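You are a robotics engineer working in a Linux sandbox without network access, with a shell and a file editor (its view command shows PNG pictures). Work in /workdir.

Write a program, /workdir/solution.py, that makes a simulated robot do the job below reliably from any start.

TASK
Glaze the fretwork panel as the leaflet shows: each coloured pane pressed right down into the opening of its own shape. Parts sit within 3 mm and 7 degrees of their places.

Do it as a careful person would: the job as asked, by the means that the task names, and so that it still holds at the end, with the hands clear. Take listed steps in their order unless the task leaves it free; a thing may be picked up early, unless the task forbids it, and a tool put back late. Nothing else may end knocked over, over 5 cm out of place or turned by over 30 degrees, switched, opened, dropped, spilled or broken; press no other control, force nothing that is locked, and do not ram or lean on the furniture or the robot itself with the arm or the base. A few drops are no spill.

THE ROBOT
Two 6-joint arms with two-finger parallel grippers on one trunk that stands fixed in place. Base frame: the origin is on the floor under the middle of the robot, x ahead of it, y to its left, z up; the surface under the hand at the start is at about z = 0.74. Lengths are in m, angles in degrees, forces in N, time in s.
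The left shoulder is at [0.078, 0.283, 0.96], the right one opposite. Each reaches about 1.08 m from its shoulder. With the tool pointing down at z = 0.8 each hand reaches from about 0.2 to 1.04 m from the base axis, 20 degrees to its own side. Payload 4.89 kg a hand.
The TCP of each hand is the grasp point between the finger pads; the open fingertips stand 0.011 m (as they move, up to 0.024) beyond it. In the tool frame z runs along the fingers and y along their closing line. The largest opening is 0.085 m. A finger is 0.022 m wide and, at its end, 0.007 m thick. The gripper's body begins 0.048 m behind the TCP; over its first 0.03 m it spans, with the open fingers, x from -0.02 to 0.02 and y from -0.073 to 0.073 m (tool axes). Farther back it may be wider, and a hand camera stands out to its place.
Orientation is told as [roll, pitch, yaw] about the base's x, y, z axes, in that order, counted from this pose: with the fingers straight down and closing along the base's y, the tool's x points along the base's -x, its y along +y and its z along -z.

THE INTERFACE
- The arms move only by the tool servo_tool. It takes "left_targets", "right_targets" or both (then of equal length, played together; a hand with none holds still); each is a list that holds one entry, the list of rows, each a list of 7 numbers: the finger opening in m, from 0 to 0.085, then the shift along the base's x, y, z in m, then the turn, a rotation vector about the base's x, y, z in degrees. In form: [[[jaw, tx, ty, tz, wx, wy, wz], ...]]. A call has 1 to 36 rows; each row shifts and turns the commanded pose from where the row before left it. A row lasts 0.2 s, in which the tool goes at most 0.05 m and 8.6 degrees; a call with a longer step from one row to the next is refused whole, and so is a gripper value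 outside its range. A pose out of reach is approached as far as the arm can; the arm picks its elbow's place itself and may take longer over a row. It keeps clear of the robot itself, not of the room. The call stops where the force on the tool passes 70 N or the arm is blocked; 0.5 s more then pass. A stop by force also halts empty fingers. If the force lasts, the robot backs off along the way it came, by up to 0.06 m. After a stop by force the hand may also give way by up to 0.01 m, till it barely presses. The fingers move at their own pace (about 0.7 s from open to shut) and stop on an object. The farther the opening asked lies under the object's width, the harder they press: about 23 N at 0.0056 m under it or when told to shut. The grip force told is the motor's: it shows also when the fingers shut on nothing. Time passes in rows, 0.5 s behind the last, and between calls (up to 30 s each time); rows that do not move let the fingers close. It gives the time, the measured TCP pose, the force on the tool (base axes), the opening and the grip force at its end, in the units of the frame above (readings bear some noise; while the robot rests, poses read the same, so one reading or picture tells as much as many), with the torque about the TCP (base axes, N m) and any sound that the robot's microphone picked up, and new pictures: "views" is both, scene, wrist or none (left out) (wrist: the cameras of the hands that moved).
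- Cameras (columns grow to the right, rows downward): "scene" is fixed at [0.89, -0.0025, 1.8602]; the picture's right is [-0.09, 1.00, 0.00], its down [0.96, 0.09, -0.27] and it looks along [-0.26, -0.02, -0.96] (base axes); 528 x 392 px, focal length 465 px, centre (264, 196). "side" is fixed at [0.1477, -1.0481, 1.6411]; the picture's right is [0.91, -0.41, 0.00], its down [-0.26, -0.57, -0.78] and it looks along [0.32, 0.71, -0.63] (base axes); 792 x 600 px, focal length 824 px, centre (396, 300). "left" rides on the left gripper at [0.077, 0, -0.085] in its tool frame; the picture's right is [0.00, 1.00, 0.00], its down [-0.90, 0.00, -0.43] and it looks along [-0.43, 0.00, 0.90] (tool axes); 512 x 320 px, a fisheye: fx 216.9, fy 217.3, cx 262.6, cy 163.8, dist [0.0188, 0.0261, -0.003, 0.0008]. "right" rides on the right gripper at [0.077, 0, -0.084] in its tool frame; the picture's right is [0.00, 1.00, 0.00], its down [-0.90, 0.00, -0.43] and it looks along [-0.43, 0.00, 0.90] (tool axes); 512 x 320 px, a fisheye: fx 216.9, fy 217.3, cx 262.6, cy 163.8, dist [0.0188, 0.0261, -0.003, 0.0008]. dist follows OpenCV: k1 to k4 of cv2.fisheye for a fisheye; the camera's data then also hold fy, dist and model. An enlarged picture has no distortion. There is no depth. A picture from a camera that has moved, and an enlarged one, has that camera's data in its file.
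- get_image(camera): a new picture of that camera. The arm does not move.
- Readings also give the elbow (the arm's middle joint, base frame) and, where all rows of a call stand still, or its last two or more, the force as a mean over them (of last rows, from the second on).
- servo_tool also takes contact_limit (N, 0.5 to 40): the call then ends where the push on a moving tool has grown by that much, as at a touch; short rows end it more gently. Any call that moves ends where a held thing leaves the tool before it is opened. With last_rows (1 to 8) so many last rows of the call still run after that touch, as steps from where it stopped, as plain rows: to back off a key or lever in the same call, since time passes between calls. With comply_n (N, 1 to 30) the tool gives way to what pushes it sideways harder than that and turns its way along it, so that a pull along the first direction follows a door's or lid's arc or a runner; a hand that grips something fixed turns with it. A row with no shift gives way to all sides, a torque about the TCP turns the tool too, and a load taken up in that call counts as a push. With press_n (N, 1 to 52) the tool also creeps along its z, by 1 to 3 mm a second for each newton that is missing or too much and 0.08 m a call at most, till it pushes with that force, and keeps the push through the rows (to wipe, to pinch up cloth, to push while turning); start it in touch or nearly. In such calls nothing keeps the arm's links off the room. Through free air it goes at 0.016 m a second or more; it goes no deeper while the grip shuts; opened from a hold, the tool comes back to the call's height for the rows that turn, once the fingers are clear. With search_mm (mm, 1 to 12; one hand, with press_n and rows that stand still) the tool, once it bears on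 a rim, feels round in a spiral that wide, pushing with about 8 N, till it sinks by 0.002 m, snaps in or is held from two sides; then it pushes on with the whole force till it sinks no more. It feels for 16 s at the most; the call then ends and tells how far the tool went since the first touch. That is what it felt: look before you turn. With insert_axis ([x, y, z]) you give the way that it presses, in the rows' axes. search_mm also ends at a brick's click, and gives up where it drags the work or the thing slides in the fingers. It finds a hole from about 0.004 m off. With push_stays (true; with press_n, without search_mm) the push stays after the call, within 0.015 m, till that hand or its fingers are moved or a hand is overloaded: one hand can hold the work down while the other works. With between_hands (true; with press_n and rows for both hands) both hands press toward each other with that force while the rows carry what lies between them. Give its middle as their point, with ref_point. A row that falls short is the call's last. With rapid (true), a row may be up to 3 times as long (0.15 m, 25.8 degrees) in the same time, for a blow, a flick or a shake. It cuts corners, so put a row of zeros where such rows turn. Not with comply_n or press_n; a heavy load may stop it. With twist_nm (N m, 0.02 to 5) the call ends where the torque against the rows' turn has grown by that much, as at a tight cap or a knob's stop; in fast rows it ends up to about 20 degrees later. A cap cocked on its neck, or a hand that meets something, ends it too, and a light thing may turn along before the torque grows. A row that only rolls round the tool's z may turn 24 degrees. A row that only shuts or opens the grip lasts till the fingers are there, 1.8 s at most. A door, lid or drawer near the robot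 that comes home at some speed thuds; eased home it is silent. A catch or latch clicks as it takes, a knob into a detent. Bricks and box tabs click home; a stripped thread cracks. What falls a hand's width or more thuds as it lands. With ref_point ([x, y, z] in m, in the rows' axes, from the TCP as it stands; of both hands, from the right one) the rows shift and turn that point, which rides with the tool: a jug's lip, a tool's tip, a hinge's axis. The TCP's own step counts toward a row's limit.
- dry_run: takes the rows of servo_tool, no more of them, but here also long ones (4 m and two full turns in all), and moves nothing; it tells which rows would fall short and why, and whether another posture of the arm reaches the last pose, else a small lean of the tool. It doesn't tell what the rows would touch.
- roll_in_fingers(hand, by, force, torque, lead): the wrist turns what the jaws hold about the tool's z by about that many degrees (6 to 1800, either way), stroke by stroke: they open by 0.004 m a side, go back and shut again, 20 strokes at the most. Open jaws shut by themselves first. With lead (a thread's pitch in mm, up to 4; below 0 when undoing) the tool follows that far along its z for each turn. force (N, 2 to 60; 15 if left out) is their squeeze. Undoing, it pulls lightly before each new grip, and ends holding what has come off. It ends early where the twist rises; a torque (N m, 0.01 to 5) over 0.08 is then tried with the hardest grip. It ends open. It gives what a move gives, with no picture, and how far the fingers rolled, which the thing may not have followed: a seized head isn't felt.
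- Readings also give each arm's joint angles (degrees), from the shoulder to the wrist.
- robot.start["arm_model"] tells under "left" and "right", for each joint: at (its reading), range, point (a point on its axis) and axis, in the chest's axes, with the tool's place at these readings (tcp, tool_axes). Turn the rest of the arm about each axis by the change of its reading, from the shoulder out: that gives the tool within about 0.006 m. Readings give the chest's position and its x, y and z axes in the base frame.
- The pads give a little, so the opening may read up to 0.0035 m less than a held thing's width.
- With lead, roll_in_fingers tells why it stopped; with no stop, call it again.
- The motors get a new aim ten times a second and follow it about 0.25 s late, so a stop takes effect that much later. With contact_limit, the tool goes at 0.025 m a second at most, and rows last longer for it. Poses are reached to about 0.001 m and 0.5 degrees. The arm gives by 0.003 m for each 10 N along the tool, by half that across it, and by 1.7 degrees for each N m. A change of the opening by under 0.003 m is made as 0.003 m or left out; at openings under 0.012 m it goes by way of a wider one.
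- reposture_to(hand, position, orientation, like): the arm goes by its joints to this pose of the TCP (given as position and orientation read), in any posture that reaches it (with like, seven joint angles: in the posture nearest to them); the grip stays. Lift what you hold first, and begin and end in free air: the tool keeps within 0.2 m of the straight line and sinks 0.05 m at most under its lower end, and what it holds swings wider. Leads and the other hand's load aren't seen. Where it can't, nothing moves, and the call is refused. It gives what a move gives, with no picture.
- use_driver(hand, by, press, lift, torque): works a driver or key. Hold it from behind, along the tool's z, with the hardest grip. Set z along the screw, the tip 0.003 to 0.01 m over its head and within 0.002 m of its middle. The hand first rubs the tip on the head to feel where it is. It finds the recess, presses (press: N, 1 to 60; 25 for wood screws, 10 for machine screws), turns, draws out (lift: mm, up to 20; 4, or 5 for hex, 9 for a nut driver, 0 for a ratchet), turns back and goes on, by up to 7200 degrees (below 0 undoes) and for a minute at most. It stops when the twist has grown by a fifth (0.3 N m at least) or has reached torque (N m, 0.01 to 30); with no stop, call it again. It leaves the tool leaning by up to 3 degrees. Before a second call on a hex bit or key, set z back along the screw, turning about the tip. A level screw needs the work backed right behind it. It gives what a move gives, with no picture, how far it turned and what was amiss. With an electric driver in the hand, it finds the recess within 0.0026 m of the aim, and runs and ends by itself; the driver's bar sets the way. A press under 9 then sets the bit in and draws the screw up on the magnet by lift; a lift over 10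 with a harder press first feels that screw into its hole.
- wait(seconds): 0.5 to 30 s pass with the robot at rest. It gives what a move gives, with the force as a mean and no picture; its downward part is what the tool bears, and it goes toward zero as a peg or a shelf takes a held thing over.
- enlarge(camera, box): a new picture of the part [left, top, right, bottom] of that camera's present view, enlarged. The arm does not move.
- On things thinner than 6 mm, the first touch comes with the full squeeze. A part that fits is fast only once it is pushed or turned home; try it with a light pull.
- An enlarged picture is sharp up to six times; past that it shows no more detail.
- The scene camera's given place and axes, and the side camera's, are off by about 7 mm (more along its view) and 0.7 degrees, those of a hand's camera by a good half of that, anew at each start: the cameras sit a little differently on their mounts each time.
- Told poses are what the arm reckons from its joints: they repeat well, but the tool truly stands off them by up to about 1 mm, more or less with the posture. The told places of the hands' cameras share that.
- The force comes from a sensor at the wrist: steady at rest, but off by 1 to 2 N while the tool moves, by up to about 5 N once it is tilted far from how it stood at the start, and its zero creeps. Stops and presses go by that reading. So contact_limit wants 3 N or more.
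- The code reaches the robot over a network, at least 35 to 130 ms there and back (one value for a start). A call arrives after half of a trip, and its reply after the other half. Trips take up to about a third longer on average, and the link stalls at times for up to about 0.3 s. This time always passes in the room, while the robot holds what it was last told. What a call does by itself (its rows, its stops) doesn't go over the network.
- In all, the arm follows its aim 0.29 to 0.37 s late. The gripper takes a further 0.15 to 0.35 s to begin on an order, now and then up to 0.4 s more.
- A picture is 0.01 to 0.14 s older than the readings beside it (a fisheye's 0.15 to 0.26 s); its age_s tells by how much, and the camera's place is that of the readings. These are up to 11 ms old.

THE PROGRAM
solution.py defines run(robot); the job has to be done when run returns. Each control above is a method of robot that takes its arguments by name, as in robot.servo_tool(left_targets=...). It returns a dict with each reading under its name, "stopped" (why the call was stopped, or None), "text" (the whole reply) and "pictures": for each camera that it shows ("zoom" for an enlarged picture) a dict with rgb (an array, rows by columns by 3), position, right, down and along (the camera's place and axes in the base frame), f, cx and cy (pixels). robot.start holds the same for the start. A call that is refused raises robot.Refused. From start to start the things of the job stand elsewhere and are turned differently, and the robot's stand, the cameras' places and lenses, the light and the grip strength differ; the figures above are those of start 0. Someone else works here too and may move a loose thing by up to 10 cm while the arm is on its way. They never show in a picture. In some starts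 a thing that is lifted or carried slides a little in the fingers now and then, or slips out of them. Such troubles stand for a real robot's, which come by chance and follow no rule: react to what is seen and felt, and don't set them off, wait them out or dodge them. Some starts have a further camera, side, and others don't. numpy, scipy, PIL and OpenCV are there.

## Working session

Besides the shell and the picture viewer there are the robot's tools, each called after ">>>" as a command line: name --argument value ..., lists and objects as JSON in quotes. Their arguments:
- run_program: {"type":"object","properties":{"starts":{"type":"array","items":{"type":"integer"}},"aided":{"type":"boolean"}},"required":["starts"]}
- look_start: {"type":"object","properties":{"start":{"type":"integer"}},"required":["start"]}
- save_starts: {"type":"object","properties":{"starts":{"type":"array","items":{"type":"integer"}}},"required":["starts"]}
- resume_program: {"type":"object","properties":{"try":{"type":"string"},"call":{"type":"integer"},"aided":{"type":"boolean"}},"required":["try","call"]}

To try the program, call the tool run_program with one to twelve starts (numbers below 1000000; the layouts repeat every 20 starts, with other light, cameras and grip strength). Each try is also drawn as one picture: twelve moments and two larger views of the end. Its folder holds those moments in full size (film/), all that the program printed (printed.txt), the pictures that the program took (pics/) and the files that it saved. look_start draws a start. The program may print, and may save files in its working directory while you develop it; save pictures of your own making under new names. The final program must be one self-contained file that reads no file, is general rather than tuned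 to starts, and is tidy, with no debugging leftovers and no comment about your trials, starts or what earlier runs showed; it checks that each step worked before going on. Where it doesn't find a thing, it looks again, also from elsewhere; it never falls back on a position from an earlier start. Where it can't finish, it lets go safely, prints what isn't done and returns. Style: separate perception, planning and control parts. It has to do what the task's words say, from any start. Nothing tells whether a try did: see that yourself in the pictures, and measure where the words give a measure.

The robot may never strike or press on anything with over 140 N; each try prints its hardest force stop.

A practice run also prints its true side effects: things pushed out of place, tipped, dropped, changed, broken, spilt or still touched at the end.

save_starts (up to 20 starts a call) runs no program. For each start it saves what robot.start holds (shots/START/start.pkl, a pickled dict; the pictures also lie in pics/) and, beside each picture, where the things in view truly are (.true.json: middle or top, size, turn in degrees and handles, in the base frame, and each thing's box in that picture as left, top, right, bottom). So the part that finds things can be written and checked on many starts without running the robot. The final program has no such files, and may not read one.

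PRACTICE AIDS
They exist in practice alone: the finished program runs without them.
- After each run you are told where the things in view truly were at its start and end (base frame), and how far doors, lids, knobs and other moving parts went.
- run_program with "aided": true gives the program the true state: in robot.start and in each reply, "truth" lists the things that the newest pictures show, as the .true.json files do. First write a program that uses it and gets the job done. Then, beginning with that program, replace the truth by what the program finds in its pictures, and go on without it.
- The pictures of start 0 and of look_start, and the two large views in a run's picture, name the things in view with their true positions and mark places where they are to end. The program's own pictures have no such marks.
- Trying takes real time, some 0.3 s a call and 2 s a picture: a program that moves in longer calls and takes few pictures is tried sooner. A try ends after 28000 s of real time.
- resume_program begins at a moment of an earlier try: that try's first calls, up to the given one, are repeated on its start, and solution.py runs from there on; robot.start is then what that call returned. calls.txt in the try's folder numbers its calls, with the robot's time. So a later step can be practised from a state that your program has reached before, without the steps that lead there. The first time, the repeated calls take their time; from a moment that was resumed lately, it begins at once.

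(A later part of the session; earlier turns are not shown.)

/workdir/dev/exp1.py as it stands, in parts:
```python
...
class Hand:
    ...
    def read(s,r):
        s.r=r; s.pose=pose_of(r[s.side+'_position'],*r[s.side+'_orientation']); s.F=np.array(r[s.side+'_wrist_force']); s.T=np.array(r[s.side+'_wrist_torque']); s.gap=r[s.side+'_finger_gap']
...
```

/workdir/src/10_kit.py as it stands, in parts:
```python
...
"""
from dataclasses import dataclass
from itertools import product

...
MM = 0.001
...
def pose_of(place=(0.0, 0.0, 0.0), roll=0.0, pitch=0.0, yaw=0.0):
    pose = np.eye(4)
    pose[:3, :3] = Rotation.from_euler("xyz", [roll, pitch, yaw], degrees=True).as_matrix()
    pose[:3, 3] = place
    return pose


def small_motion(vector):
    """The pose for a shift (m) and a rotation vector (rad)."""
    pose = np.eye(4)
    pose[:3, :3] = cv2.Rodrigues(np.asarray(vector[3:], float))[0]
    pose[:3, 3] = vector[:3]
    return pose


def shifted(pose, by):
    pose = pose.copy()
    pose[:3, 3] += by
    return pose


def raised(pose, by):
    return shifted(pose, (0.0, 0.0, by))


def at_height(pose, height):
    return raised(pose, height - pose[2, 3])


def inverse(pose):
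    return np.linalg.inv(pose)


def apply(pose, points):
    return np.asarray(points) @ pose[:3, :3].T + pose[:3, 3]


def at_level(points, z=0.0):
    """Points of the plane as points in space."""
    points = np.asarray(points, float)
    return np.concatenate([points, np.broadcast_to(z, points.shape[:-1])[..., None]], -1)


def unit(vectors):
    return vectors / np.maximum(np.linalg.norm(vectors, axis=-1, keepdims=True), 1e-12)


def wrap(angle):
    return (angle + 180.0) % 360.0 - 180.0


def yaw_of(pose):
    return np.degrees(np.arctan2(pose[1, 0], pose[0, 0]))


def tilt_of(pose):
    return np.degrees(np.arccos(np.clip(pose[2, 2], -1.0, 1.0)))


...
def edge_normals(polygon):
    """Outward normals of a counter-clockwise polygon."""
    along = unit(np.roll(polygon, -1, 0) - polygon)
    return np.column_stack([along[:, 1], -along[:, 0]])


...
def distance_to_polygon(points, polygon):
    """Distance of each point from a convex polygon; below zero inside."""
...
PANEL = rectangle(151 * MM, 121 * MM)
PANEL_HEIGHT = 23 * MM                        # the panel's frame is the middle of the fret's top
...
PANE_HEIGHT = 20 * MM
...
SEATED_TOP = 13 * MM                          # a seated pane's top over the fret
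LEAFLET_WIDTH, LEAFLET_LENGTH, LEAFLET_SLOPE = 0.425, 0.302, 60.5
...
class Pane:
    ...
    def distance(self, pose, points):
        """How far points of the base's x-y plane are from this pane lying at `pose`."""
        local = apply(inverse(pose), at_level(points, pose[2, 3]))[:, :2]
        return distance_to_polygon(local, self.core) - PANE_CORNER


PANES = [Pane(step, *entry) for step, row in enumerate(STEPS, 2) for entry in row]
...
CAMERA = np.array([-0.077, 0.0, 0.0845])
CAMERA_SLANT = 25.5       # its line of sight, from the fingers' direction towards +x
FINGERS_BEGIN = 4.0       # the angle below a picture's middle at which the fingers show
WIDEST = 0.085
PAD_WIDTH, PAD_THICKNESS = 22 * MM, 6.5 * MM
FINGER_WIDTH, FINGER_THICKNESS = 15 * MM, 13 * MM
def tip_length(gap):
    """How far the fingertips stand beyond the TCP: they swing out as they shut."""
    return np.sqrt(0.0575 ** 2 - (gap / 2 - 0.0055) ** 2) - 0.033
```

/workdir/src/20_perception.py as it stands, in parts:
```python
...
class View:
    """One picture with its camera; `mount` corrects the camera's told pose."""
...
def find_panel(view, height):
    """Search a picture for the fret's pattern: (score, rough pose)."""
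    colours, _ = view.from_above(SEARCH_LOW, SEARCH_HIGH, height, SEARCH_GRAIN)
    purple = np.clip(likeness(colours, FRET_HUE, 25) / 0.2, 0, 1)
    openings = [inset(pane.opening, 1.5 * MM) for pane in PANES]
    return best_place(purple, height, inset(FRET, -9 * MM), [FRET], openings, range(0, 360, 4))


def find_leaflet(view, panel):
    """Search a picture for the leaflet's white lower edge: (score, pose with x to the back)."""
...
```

View /workdir/dev/m.png

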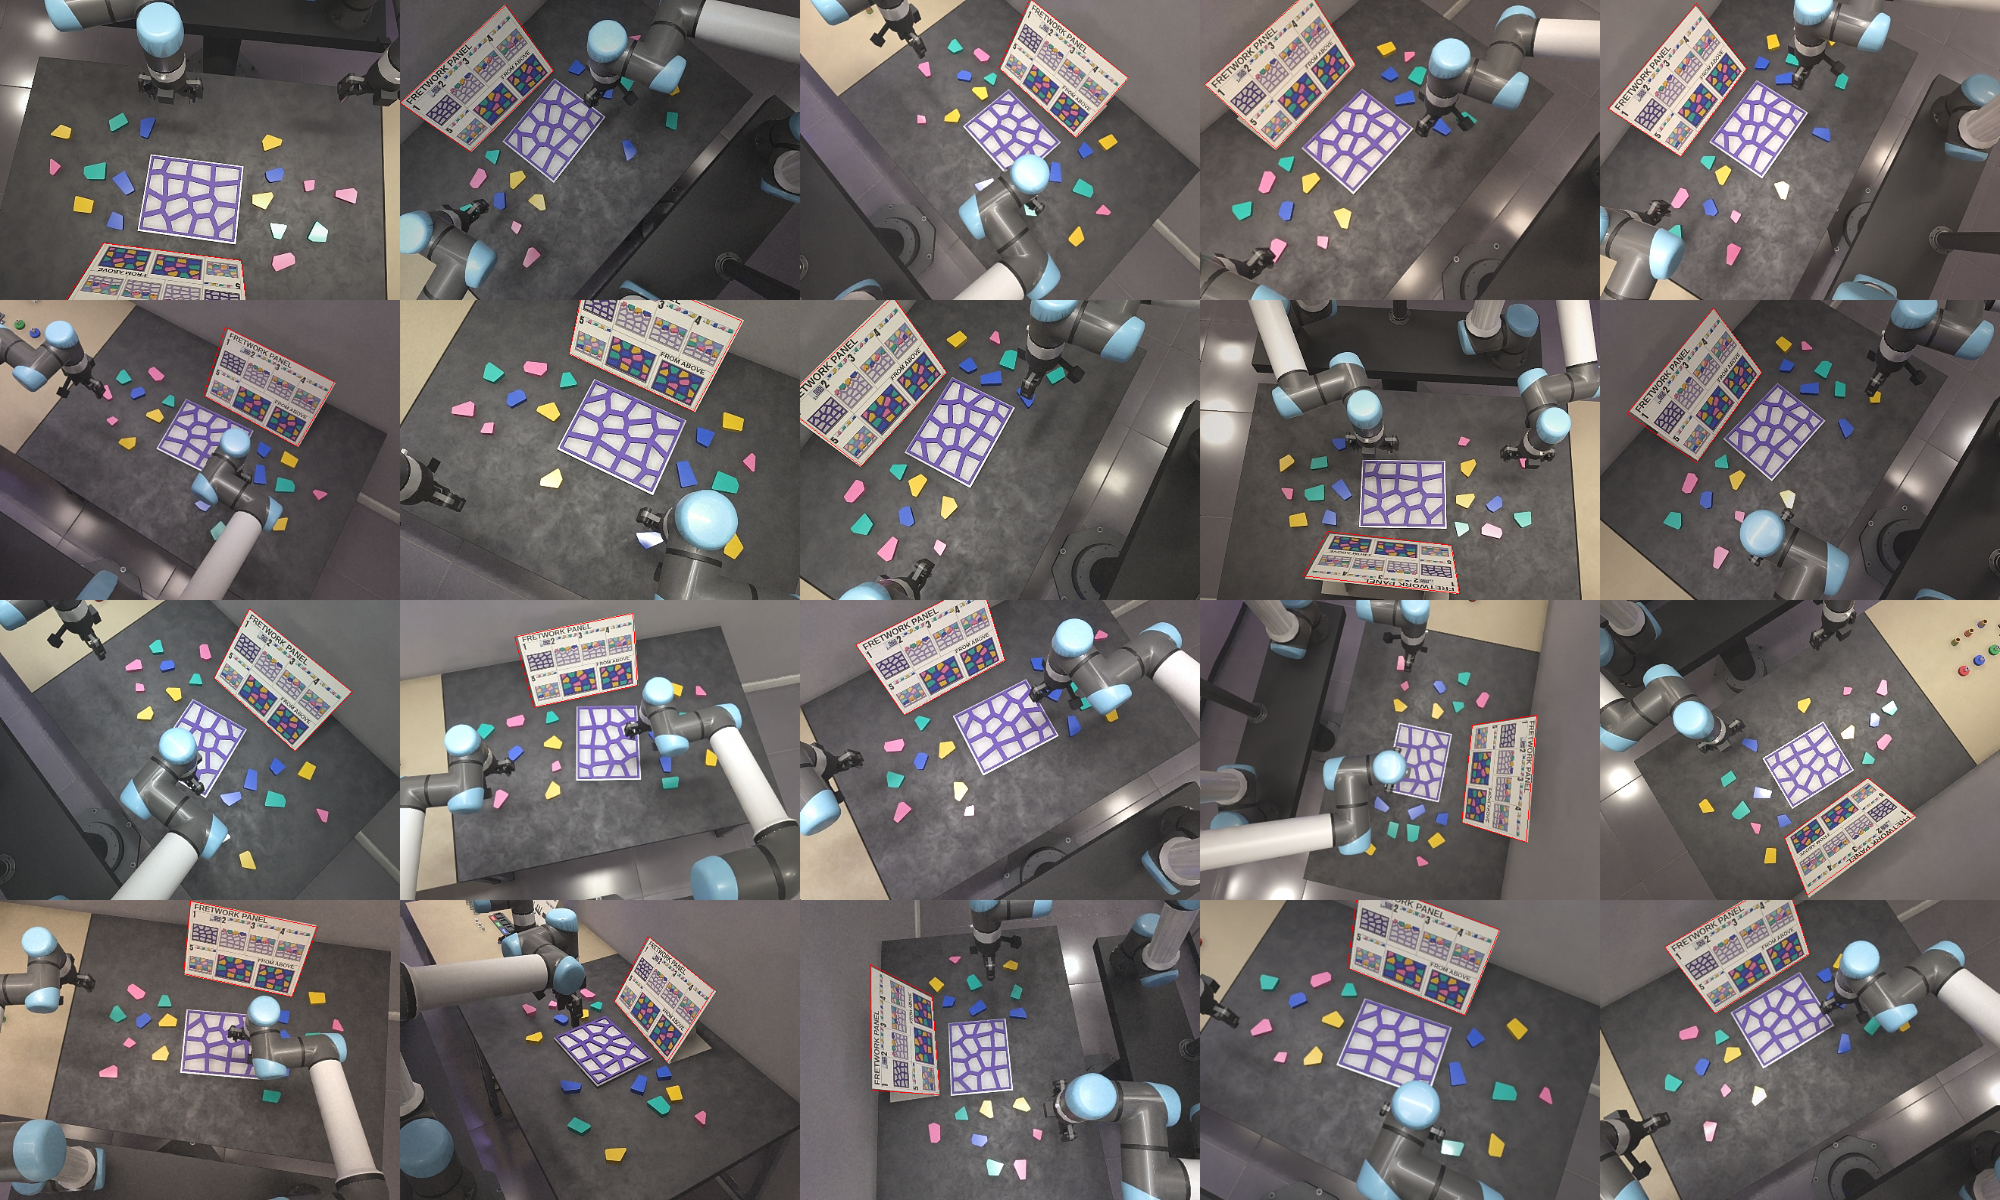

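```bash
cd /workdir; cat > src/30_planning.py <<'E'
# ======================================================================================
# Planning
# ======================================================================================

GRIP_DEPTH = 10 * MM          # how far the fingertips reach down a pane's side
CARRY_CLEARANCE = 12 * MM     # under a carried pane, over the seated ones
LOOK_HEIGHT = 55 * MM         # over a grasp, for the last look at the pane
RELEASE = 2.5 * MM            # how far each finger opens between seated panes
LEANS = (0, 12, 22, 32, -12, -22)


@dataclass
class Scene:
    """What is known of the work place."""
    panel: np.ndarray
    leaflet: np.ndarray = None
    loose: dict = field(default_factory=dict)         # pane: where it was last seen
    seated: list = field(default_factory=list)
    on_table: list = field(default_factory=list)      # places where things were seen to stand

    @property
    def table(self):
        return self.panel[2, 3] - PANEL_HEIGHT

    @property
    def lying_top(self):
        return self.table + PANE_HEIGHT

    @property
    def seated_top(self):
        return self.panel[2, 3] + SEATED_TOP

    @property
    def carry_top(self):
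        highest = max([self.seated_top] + [pose[2, 3] for pose in self.loose.values()])
        return highest + CARRY_CLEARANCE + PANE_HEIGHT

    @property
    def empty(self):
        return [pane for pane in PANES if pane not in self.seated]

    def seat(self, pane):
        return self.panel @ pane.seat

    def from_panel(self, points):
        local = apply(inverse(self.panel), at_level(points[..., :2], self.panel[2, 3]))
        return distance_to_polygon(local[..., :2].reshape(-1, 2), PANEL).reshape(points.shape[:-1])

    def from_leaflet(self, points):
        """How far points are from the leaflet, its stand, and the wall it may stand against."""
        slope = np.radians(LEAFLET_SLOPE)
        height, depth = LEAFLET_LENGTH * np.sin(slope), LEAFLET_LENGTH * np.cos(slope)
        if self.leaflet is None:
            return points[..., 2] - self.table - height
        x, y, z = np.moveaxis(apply(inverse(self.leaflet), points), -1, 0)
        outside = np.stack([z * np.cos(slope) - x * np.sin(slope), np.abs(y) - LEAFLET_WIDTH / 2, z - height])
        beyond = np.linalg.norm(np.maximum(outside[:2], 0), axis=0)
        return np.minimum(np.maximum(outside.max(0), np.where(beyond > 0, beyond, -1)), depth - x)

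    def room(self, points, but):
        """How far points are, seen from above, from what stands as high as they are."""
        flat = points.reshape(-1, 3)
        room = np.where(flat[:, 2] < self.panel[2, 3] + 1 * MM, self.from_panel(flat), np.inf)
        others = {**self.loose, **{pane: self.seat(pane) for pane in self.seated}}
        for pane, pose in others.items():
            if pane is not but and np.linalg.norm(flat[:, :2] - pose[:2, 3], axis=1).min() < 0.1:
                lower = flat[:, 2] < pose[2, 3] + 1 * MM + 0.04 * np.sin(np.radians(tilt_of(pose)))
                room = np.minimum(room, np.where(lower, pane.distance(pose, flat[:, :2]), np.inf))
        return room.reshape(points.shape[:-1])

    def free_spots(self, but):
        """Places on the table with room for a pane and the fingers round it."""
        known = np.float32([*self.on_table, *apply(self.panel, at_level(PANEL))[:, :2]])
        hull = cv2.convexHull(known)[:, 0].astype(float)
        axes = (np.arange(low, high, 0.03) for low, high in zip(hull.min(0), hull.max(0)))
        spots = np.array(list(product(*axes)))
        spots = at_level(spots[distance_to_polygon(spots, hull) < 0], self.table)
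        return spots[(self.room(spots, but) > 0.06) & (self.from_leaflet(spots) > 0.08), :2]


class Arm:
    """What one arm can reach without touching the leaflet."""

    def __init__(self, start, side):
        model = start["arm_model"][side]
        points, across = np.array(model["point"]), np.array(model["axis"][1])
        upper, fore = (link - (link @ across) * across for link in np.diff(points[2:5], axis=0))
        self.side, self.sign = side, 1 if side == "left" else -1
        self.shoulder = points[0] + start["chest position"]
        self.offset = (points[6] - points[0]) @ across
        self.span = np.linalg.norm(upper) + np.linalg.norm(fore)
        self.wrist_link = np.linalg.norm(points[6] - points[5])
        self.tool_length = np.linalg.norm(model["tcp"] - points[6])
        self.most_twist = min(np.abs(model["range"][6])) - 8
        self.rest = pose_of((0.42, 0.55 * self.sign, 1.08), yaw=20 * self.sign)

    def heading(self, places):
        x, y, _ = np.moveaxis(places - self.shoulder, -1, 0)
        return np.arctan2(y, x) - np.arcsin(np.clip(self.offset / np.hypot(x, y), -1, 1))

    def posture(self, poses):
        """For hand poses: (how much farther the elbow could stretch, the wrist's twist)."""
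        up = poses[..., :3, 2]
        wrist = poses[..., :3, 3] + self.tool_length * up
        heading = self.heading(wrist)
        across = np.stack([-np.sin(heading), np.cos(heading), 0 * heading], -1)
        outward = unit(np.cross(across, up))
        stretch = wrist - self.wrist_link * outward - self.offset * across - self.shoulder
        twist = np.arctan2((poses[..., :3, 1] * outward).sum(-1), (poses[..., :3, 0] * outward).sum(-1))
        return self.span - np.linalg.norm(stretch, axis=-1), np.degrees(twist)

    def strain(self, scene, poses, gap):
        """How awkward hand poses are: zero at ease, infinite where they can't be taken."""
        centres, radii = hand_spheres(gap)
        centres = centres @ np.swapaxes(poses[..., :3, :3], -1, -2) + poses[..., None, :3, 3]
        leaflet = (scene.from_leaflet(centres) - radii).min(-1)
        height = (centres[..., 2] - radii)[..., FINGER_SPHERES:].min(-1) - scene.seated_top
        slack, twist = self.posture(poses)
        crossing = -self.sign * poses[..., 1, 3]
        possible = ((slack > 8 * MM) & (np.abs(twist) < self.most_twist) & (leaflet > 6 * MM)
                    & (height > 6 * MM) & (crossing < 0.3))
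        strain = (np.maximum(0, 1 - slack / 0.04) + np.maximum(0, 1 - leaflet / 0.03)
                  + 0.5 * (twist / 180) ** 2 + np.maximum(0, crossing - 0.1) / 0.2)
        return np.where(possible, strain, np.inf)

    def allows(self, scene, poses, gap):
        return np.isfinite(self.strain(scene, np.asarray(poses), gap)).all()

    def line(self, start, end, step=0.04):
        """Poses from `start` to `end`, one for each row, turning the way that the wrist can."""
        def parts(pose):
            swing = unit(np.cross((0, 0, 1), pose[:3, 2])) * np.radians(tilt_of(pose))
            yaw = yaw_of(small_motion((0, 0, 0, *-swing)) @ pose)
            heading = np.degrees(self.heading(pose[:3, 3] + self.tool_length * pose[:3, 2]))
            yaw = heading + wrap(yaw - heading)
            return np.array([*pose[:3, 3], yaw, *swing @ pose_of(yaw=yaw)[:3, :3]])

        first, change = parts(start), parts(end) - parts(start)
        turn = abs(change[3]) + np.degrees(np.linalg.norm(change[4:]))
        count = int(max(np.linalg.norm(change[:3]) / step, turn / 8)) + 1
        stages = first + np.outer(np.arange(1, count + 1) / count, change)
        return [pose_of(stage[:3], yaw=stage[3]) @ small_motion((0, 0, 0, *stage[4:])) for stage in stages]

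    def route(self, scene, start, end, gap):
        """Poses that lead to `end`; where need be, by a way nearer to the robot."""
        farthest = max(start[0, 3], end[0, 3])
        for limit in [farthest, *np.arange(farthest - 0.03, 0.4, -0.03)]:
            stops = [shifted(pose, (min(0, limit - pose[0, 3]), 0, 0)) for pose in (start, end)]
            poses = [start]
            for stop in stops + [end]:
                if not np.allclose(stop, poses[-1]):
                    poses += self.line(poses[-1], stop)
            # The first rows may lead out of a tight place.
            if len(poses) < 3 or self.allows(scene, poses[2:], gap):
                return poses[1:] or [end]
        return None

    def viewpoint(self, scene, target, distance, turn=0.0, more_lean=0.0):
        """A pose for the empty hand from which its camera shows `target` clear of the fingers."""
        def leaning(lean):
            heading = np.degrees(self.heading(target))
            pose = pose_of(pitch=-lean, yaw=heading) @ pose_of(yaw=turn)
            return shifted(pose, target - apply(pose, CAMERA + distance * line_of_sight(8.0)))

        for lean in range(0, 50, 6):
            if self.allows(scene, [leaning(lean), leaning(lean + more_lean)], WIDEST):
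                return leaning(lean + more_lean)
        return None


# ---- Grips ---------------------------------------------------------------------------

@dataclass
class Grip:
    hand: np.ndarray      # the hand's pose in the pane's frame
    width: float
    cost: float

    def fingers(self, opening):
        """Points round the ends of the fingers, in the pane's frame; each is `opening` off it."""
        inner = self.width / 2 + opening
        points = [(x * half, y * (inner + out), height - tip_length(2 * inner))
                  for half, out, heights in ((PAD_WIDTH / 2, 0.0, (0, 10 * MM)),
                                             (PAD_WIDTH / 2, PAD_THICKNESS, (0, 10 * MM)),
                                             (FINGER_WIDTH / 2, FINGER_THICKNESS, (6 * MM, 14 * MM)))
                  for x, y, height in product((-1, -0.5, 0, 0.5, 1), (-1, 1), heights)]
        return apply(self.hand, points)


def pinches(pane):
    """The firm ways to pinch a pane: (closing direction, place along the pads, cost)."""
    normals, following = edge_normals(pane.core), np.roll(pane.core, -1, 0)
    for i, normal in enumerate(normals):
        along = np.array([normal[1], -normal[0]])
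        low, high = sorted([pane.core[i] @ along, following[i] @ along])
        corner = pane.core[(pane.core @ normal).argmin()] @ along
        margin = min(corner - low, high - corner)
        if margin > 1 * MM:
            yield normal, np.clip(0, corner - 4 * MM, corner + 4 * MM), max(0, 1 - margin / (6 * MM))
        for j in range(i):
            wedge = np.degrees(np.arccos(np.clip(-normal @ normals[j], -1, 1)))
            closing = unit(normal - normals[j])
            along = np.array([closing[1], -closing[0]])
            spans = np.sort([[pane.core[k] @ along, following[k] @ along] for k in (i, j)])
            low, high = spans[:, 0].max() + 6 * MM, spans[:, 1].min() - 6 * MM
            if wedge < 12 and low < high:
                yield closing, np.clip(0, low, high), wedge / 10


@cache
def grips_of(pane):
    grips = []
    for closing, place, cost in pinches(pane):
        along = np.array([closing[1], -closing[0]])
        across = pane.outline[np.abs(pane.outline @ along - place) <= PAD_WIDTH / 2] @ closing
        width, middle = np.ptp(across), place * along + (across.max() + across.min()) / 2 * closing
        if width > WIDEST - 8 * MM:
            continue
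        for flip, lean in product((0, 180), LEANS):
            depth = GRIP_DEPTH - 0.35 * PAD_WIDTH * np.sin(np.radians(abs(lean)))
            yaw = np.degrees(np.arctan2(along[1], along[0])) + flip
            hand = pose_of((*middle, -depth), pitch=lean, yaw=yaw) @ pose_of((0, 0, tip_length(width)))
            grips.append(Grip(hand, width, cost + abs(place) / 0.015 + max(lean / 20, -lean / 10)))
    return grips


def holding_strain(scene, arm, pane, pose, rise):
    """For each grip on a pane at `pose`, the arm's strain there and `rise` higher."""
    hands = pose @ np.array([grip.hand for grip in grips_of(pane)])
    higher = hands + (pose_of((0, 0, rise)) - np.eye(4))
    gap = max(grip.width for grip in grips_of(pane)) + 5 * MM
    return np.maximum(arm.strain(scene, hands, gap), arm.strain(scene, higher, gap))


def finger_room(scene, pane, pose, opening):
    """For each grip on a pane at `pose`, how clear the opened fingers stay of other things."""
    points = apply(pose, [grip.fingers(opening) for grip in grips_of(pane)])
    on_table = points[..., 2].min(1) < scene.table + 2 * MM
    return np.where(on_table, -1.0, scene.room(points, pane).min(1))


def cramping(room, least, ample):
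    return np.where(room < least, np.inf, 2 * np.maximum(0, (ample - room) / (ample - least)))


# ---- Moving a pane -------------------------------------------------------------------

@dataclass
class Transfer:
    arm: Arm
    grip: Grip
    jaw: float                  # the opening with which the fingers go down round the pane
    stopover: np.ndarray        # where it is put down for another grip; None: into its opening


def plan_transfer(scene, arms, pane, shunned):
    """The best way to take a pane to its opening, or else to a place from where that is easy."""
    grips, pose, seat = grips_of(pane), scene.loose[pane], scene.seat(pane)
    room = finger_room(scene, pane, pose, 3 * MM)
    own = np.array([grip.cost + 1.5 * shunned.count(index) for index, grip in enumerate(grips)])
    tight = cramping(finger_room(scene, pane, seat, RELEASE), -1.5 * MM, 1.5 * MM)
    taking = {arm: own + cramping(room, 1 * MM, 8 * MM)
              + holding_strain(scene, arm, pane, pose, LOOK_HEIGHT) for arm in arms}
    seating = {arm: tight + holding_strain(scene, arm, pane, seat, LOOK_HEIGHT) for arm in arms}

    def best_way(goal, putting, stopover):
        ways = [(cost, arm, index) for arm in arms
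                for index, cost in enumerate(taking[arm] + putting[arm]) if np.isfinite(cost)]
        for _, arm, index in sorted(ways, key=lambda way: way[0])[:12]:
            grip = grips[index]
            ends = (at_height(place, scene.carry_top) @ grip.hand for place in (pose, goal))
            if arm.route(scene, *ends, grip.width):
                opening = 3 * MM + np.clip(room[index] / 2, 0, 5 * MM)
                return Transfer(arm, grip, min(WIDEST, grip.width + 2 * opening), stopover)
        return None

    transfer = best_way(seat, seating, None) if tilt_of(pose) < 3 else None
    if transfer:
        return transfer
    middle = (pose[:2, 3] + seat[:2, 3]) / 2 - (0.25, 0)
    for spot in sorted(scene.free_spots(pane), key=lambda spot: np.linalg.norm(spot - middle))[:40]:
        options = []
        for yaw in range(0, 360, 20):
            stopover = pose_of((*spot, scene.lying_top), yaw=yaw)
            there = {arm: holding_strain(scene, arm, pane, stopover, LOOK_HEIGHT) for arm in arms}
            cost = (min((taking[arm] + there[arm]).min() for arm in arms)
                    + min((own + there[arm] + seating[arm]).min() for arm in arms))
            if np.isfinite(cost):
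                options.append((cost + abs(wrap(yaw - yaw_of(pose))) / 360, stopover, there))
        for _, stopover, there in sorted(options, key=lambda option: option[0]):
            transfer = best_way(stopover, there, stopover)
            if transfer:
                return transfer
    return None


def plan_set_down(scene, arm, pane, hand, held, gap):
    """Where a pane that is `held` in the hand can be laid on the table again."""
    now = hand @ held
    spots = sorted(scene.free_spots(pane), key=lambda spot: np.linalg.norm(spot - now[:2, 3]))
    level = pose_of(yaw=yaw_of(now))
    for posture, spot in product((level, now), spots[:60]):
        goal = shifted(posture, (*spot, scene.lying_top) - posture[:3, 3])
        over = at_height(goal, now[2, 3]) @ inverse(held)
        if arm.allows(scene, [goal @ inverse(held), over], gap) and arm.route(scene, hand, over, gap):
            return goal
    return None


def plan_panel_view(scene, arm, over, gap):
    """The pose nearest to `over` in which the camera shows an empty opening past the held pane."""
    sight = over[:3, :3] @ line_of_sight(2.0)
    poses = []
    for pane, rise in product(scene.empty, (0.0, 0.03, 0.07)):
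        camera = apply(raised(over, rise), CAMERA)
        seen = camera + sight * (scene.panel[2, 3] - camera[2]) / sight[2]
        shift = (*(scene.seat(pane)[:2, 3] - seen[:2]), rise)
        poses.append((np.linalg.norm(shift[:2]) + 2 * rise, shifted(over, shift)))
    for _, pose in sorted(poses, key=lambda entry: entry[0]):
        if arm.allows(scene, pose, gap):
            return pose
    return over


def survey_spots(scene, near):
    """Where to look for panes: round `near` first, the table's far parts last."""
    def ring(offsets):
        spots = [scene.panel[:2, 3] + offset for offset in offsets]
        return sorted(spots, key=lambda spot: np.linalg.norm(spot - near))

    spots = [near, *ring(product((-0.22, 0.07), (-0.36, 0.36))), *ring([(-0.3, 0.0)]),
             *ring([*product((-0.22, 0.07), (-0.62, 0.62)), *product((-0.45, 0.25), (-0.36, 0.36))])]
    return [np.array([*spot, scene.lying_top]) for spot in spots if spot[0] > 0.3]


E
cat >> src/10_kit.py <<'E'
E
python - <<'E'
s=open('/workdir/src/10_kit.py').read()
s=s.replace("from dataclasses import dataclass\n","from dataclasses import dataclass, field\nfrom functools import cache\n")
s=s.rstrip()+'''


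def line_of_sight(angle):
    """The direction `angle` from that of the fingers, away from the camera's side."""
    return np.array([np.sin(np.radians(angle)), 0.0, -np.cos(np.radians(angle))])


FINGER_SPHERES = 4


def hand_spheres(gap):
    """Spheres that enclose the fingers, then the knuckles, body, wrist and camera."""
    spheres = [(0, side * (gap / 2 + 6 * MM), z, radius)
               for z, radius in ((-0.01, 0.014), (0.018, 0.018)) for side in (-1, 1)]
    spheres += [(0, -0.05, 0.06, 0.026), (0, 0.05, 0.06, 0.026), (0, 0, 0.09, 0.045),
                (0, 0, 0.15, 0.05), (0, 0, 0.2, 0.055), (0, 0, 0.26, 0.065),
                (-0.083, 0, 0.095, 0.034), (-0.05, 0, 0.12, 0.03)]
    return np.array(spheres)[:, :3], np.array(spheres)[:, 3]


'''
s=s.replace("CAMERA_SLANT = 25.5       # its line of sight, from the fingers' direction towards +x\n","")
open('/workdir/src/10_kit.py','w').write(s)
E
cat > dev/plan_test.py <<'E'
import sys,pickle,json,time,glob
exec(''.join(open(f).read() for f in sorted(glob.glob('src/[123]*.py'))))
def truth_scene(i):
    d=pickle.load(open(f'shots/{i}/start.pkl','rb'))
    things={}
    for f in glob.glob(f'shots/{i}/pics/*.true.json'):
        for t in json.load(open(f))['things']: things[(t['name'],tuple(t['size']))]=t
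    P=[t for t in things.values() if 'panel' in t['name']][0]
    sc=Scene(pose_of((*P['centre'][:2],0.763),yaw=P['yaw']))
    v=View(d['pictures']['scene']); s,T=find_panel(v,0.763); s2,L=find_leaflet(v,T); sc.leaflet=shifted(L,sc.panel[:3,3]-T[:3,3])
    for t in things.values():
        if not t['name'].endswith(' pane'): continue
        c=[p for p in PANES if p.colour in t['name']]
        p=min(c,key=lambda p:np.abs(np.ptp(p.outline,axis=0)-t['size'][:2]).sum())
        mid=(p.outline.max(0)+p.outline.min(0))/2
        sc.loose[p]=pose_of((*t['centre'][:2],0.76),yaw=t['yaw'])@pose_of((*-mid,0))
    sc.on_table=[q[:2,3] for q in sc.loose.values()]
    return d,sc
if __name__=='__main__':
    print([len(grips_of(p))//12 for p in PANES])
    for i in map(int,sys.argv[1:] or range(20)):
        d,sc=truth_scene(i); arms=[Arm(d,s) for s in ('right','left')]; o=[]; t=time.time()
        for p in PANES:
            if p not in sc.loose: sc.seated.append(p); o.append('--'); continue
            w=''
            for k in range(3):
                tr=plan_transfer(sc,arms,p,[])
                if tr is None: w+='FAIL'; break
                lean=np.degrees(np.arcsin(-tr.grip.hand[2,0]))
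                w+=tr.arm.side[0]+(f'{lean:+.0f}' if abs(lean)>1 else '')
                if tr.stopover is None: break
                sc.loose[p]=tr.stopover; w+='>'
            del sc.loose[p]; sc.seated.append(p); o.append(w)
        print(i,' '.join(o),round(time.time()-t,1))
E
python dev/plan_test.py
```

```text
[1, 2, 3, 2, 4, 4, 6, 3, 3, 5, 4, 4, 3, 3, 4, 4]
0 -- l l r l l l l r r l r l r r r 0.3
1 -- l l r l l l l r r l r l r r l 0.3
2 -- r l r r l l l r r l r r r r r 0.4
3 -- l l r+12 l l l l r r l r l r r r 0.4
4 -- l l r r l l l r r l r l r r r 0.4
5 -- r l r r l+12 l l r r l r r r r r 0.4
6 -- l+22 l r>l l+22 l l l r r l r l r r-12 r 0.5
7 -- r l r r-12 l l l r r l r l r r r 0.4
8 -- l l r l l l l r r l r l r r l 0.4
9 -- l l r>l l l l l r r l r l r r l 0.5
10 -- r l r l l l l r r l r l r r r 0.5
11 -- r l+22 r l l l r r r l r l r r r 0.4
12 -- l l r r l l l r r l r r r r r 0.5
13 -- l l r l l l l r r l r l r r r 0.4
14 -- l l r+12 l l l r r r l r l r r r 0.5
15 -- l l r r l l l r r l r l r r r 0.4
16 -- l l r l l l l r r l r l r r r 0.5
17 -- l l r r l l l r r l r l r r r 0.4
18 -- r l r r+12 l l l r r l r r r r r 0.5
19 -- r l r+12 l+12 l l l r r l r l r r r 0.5
```

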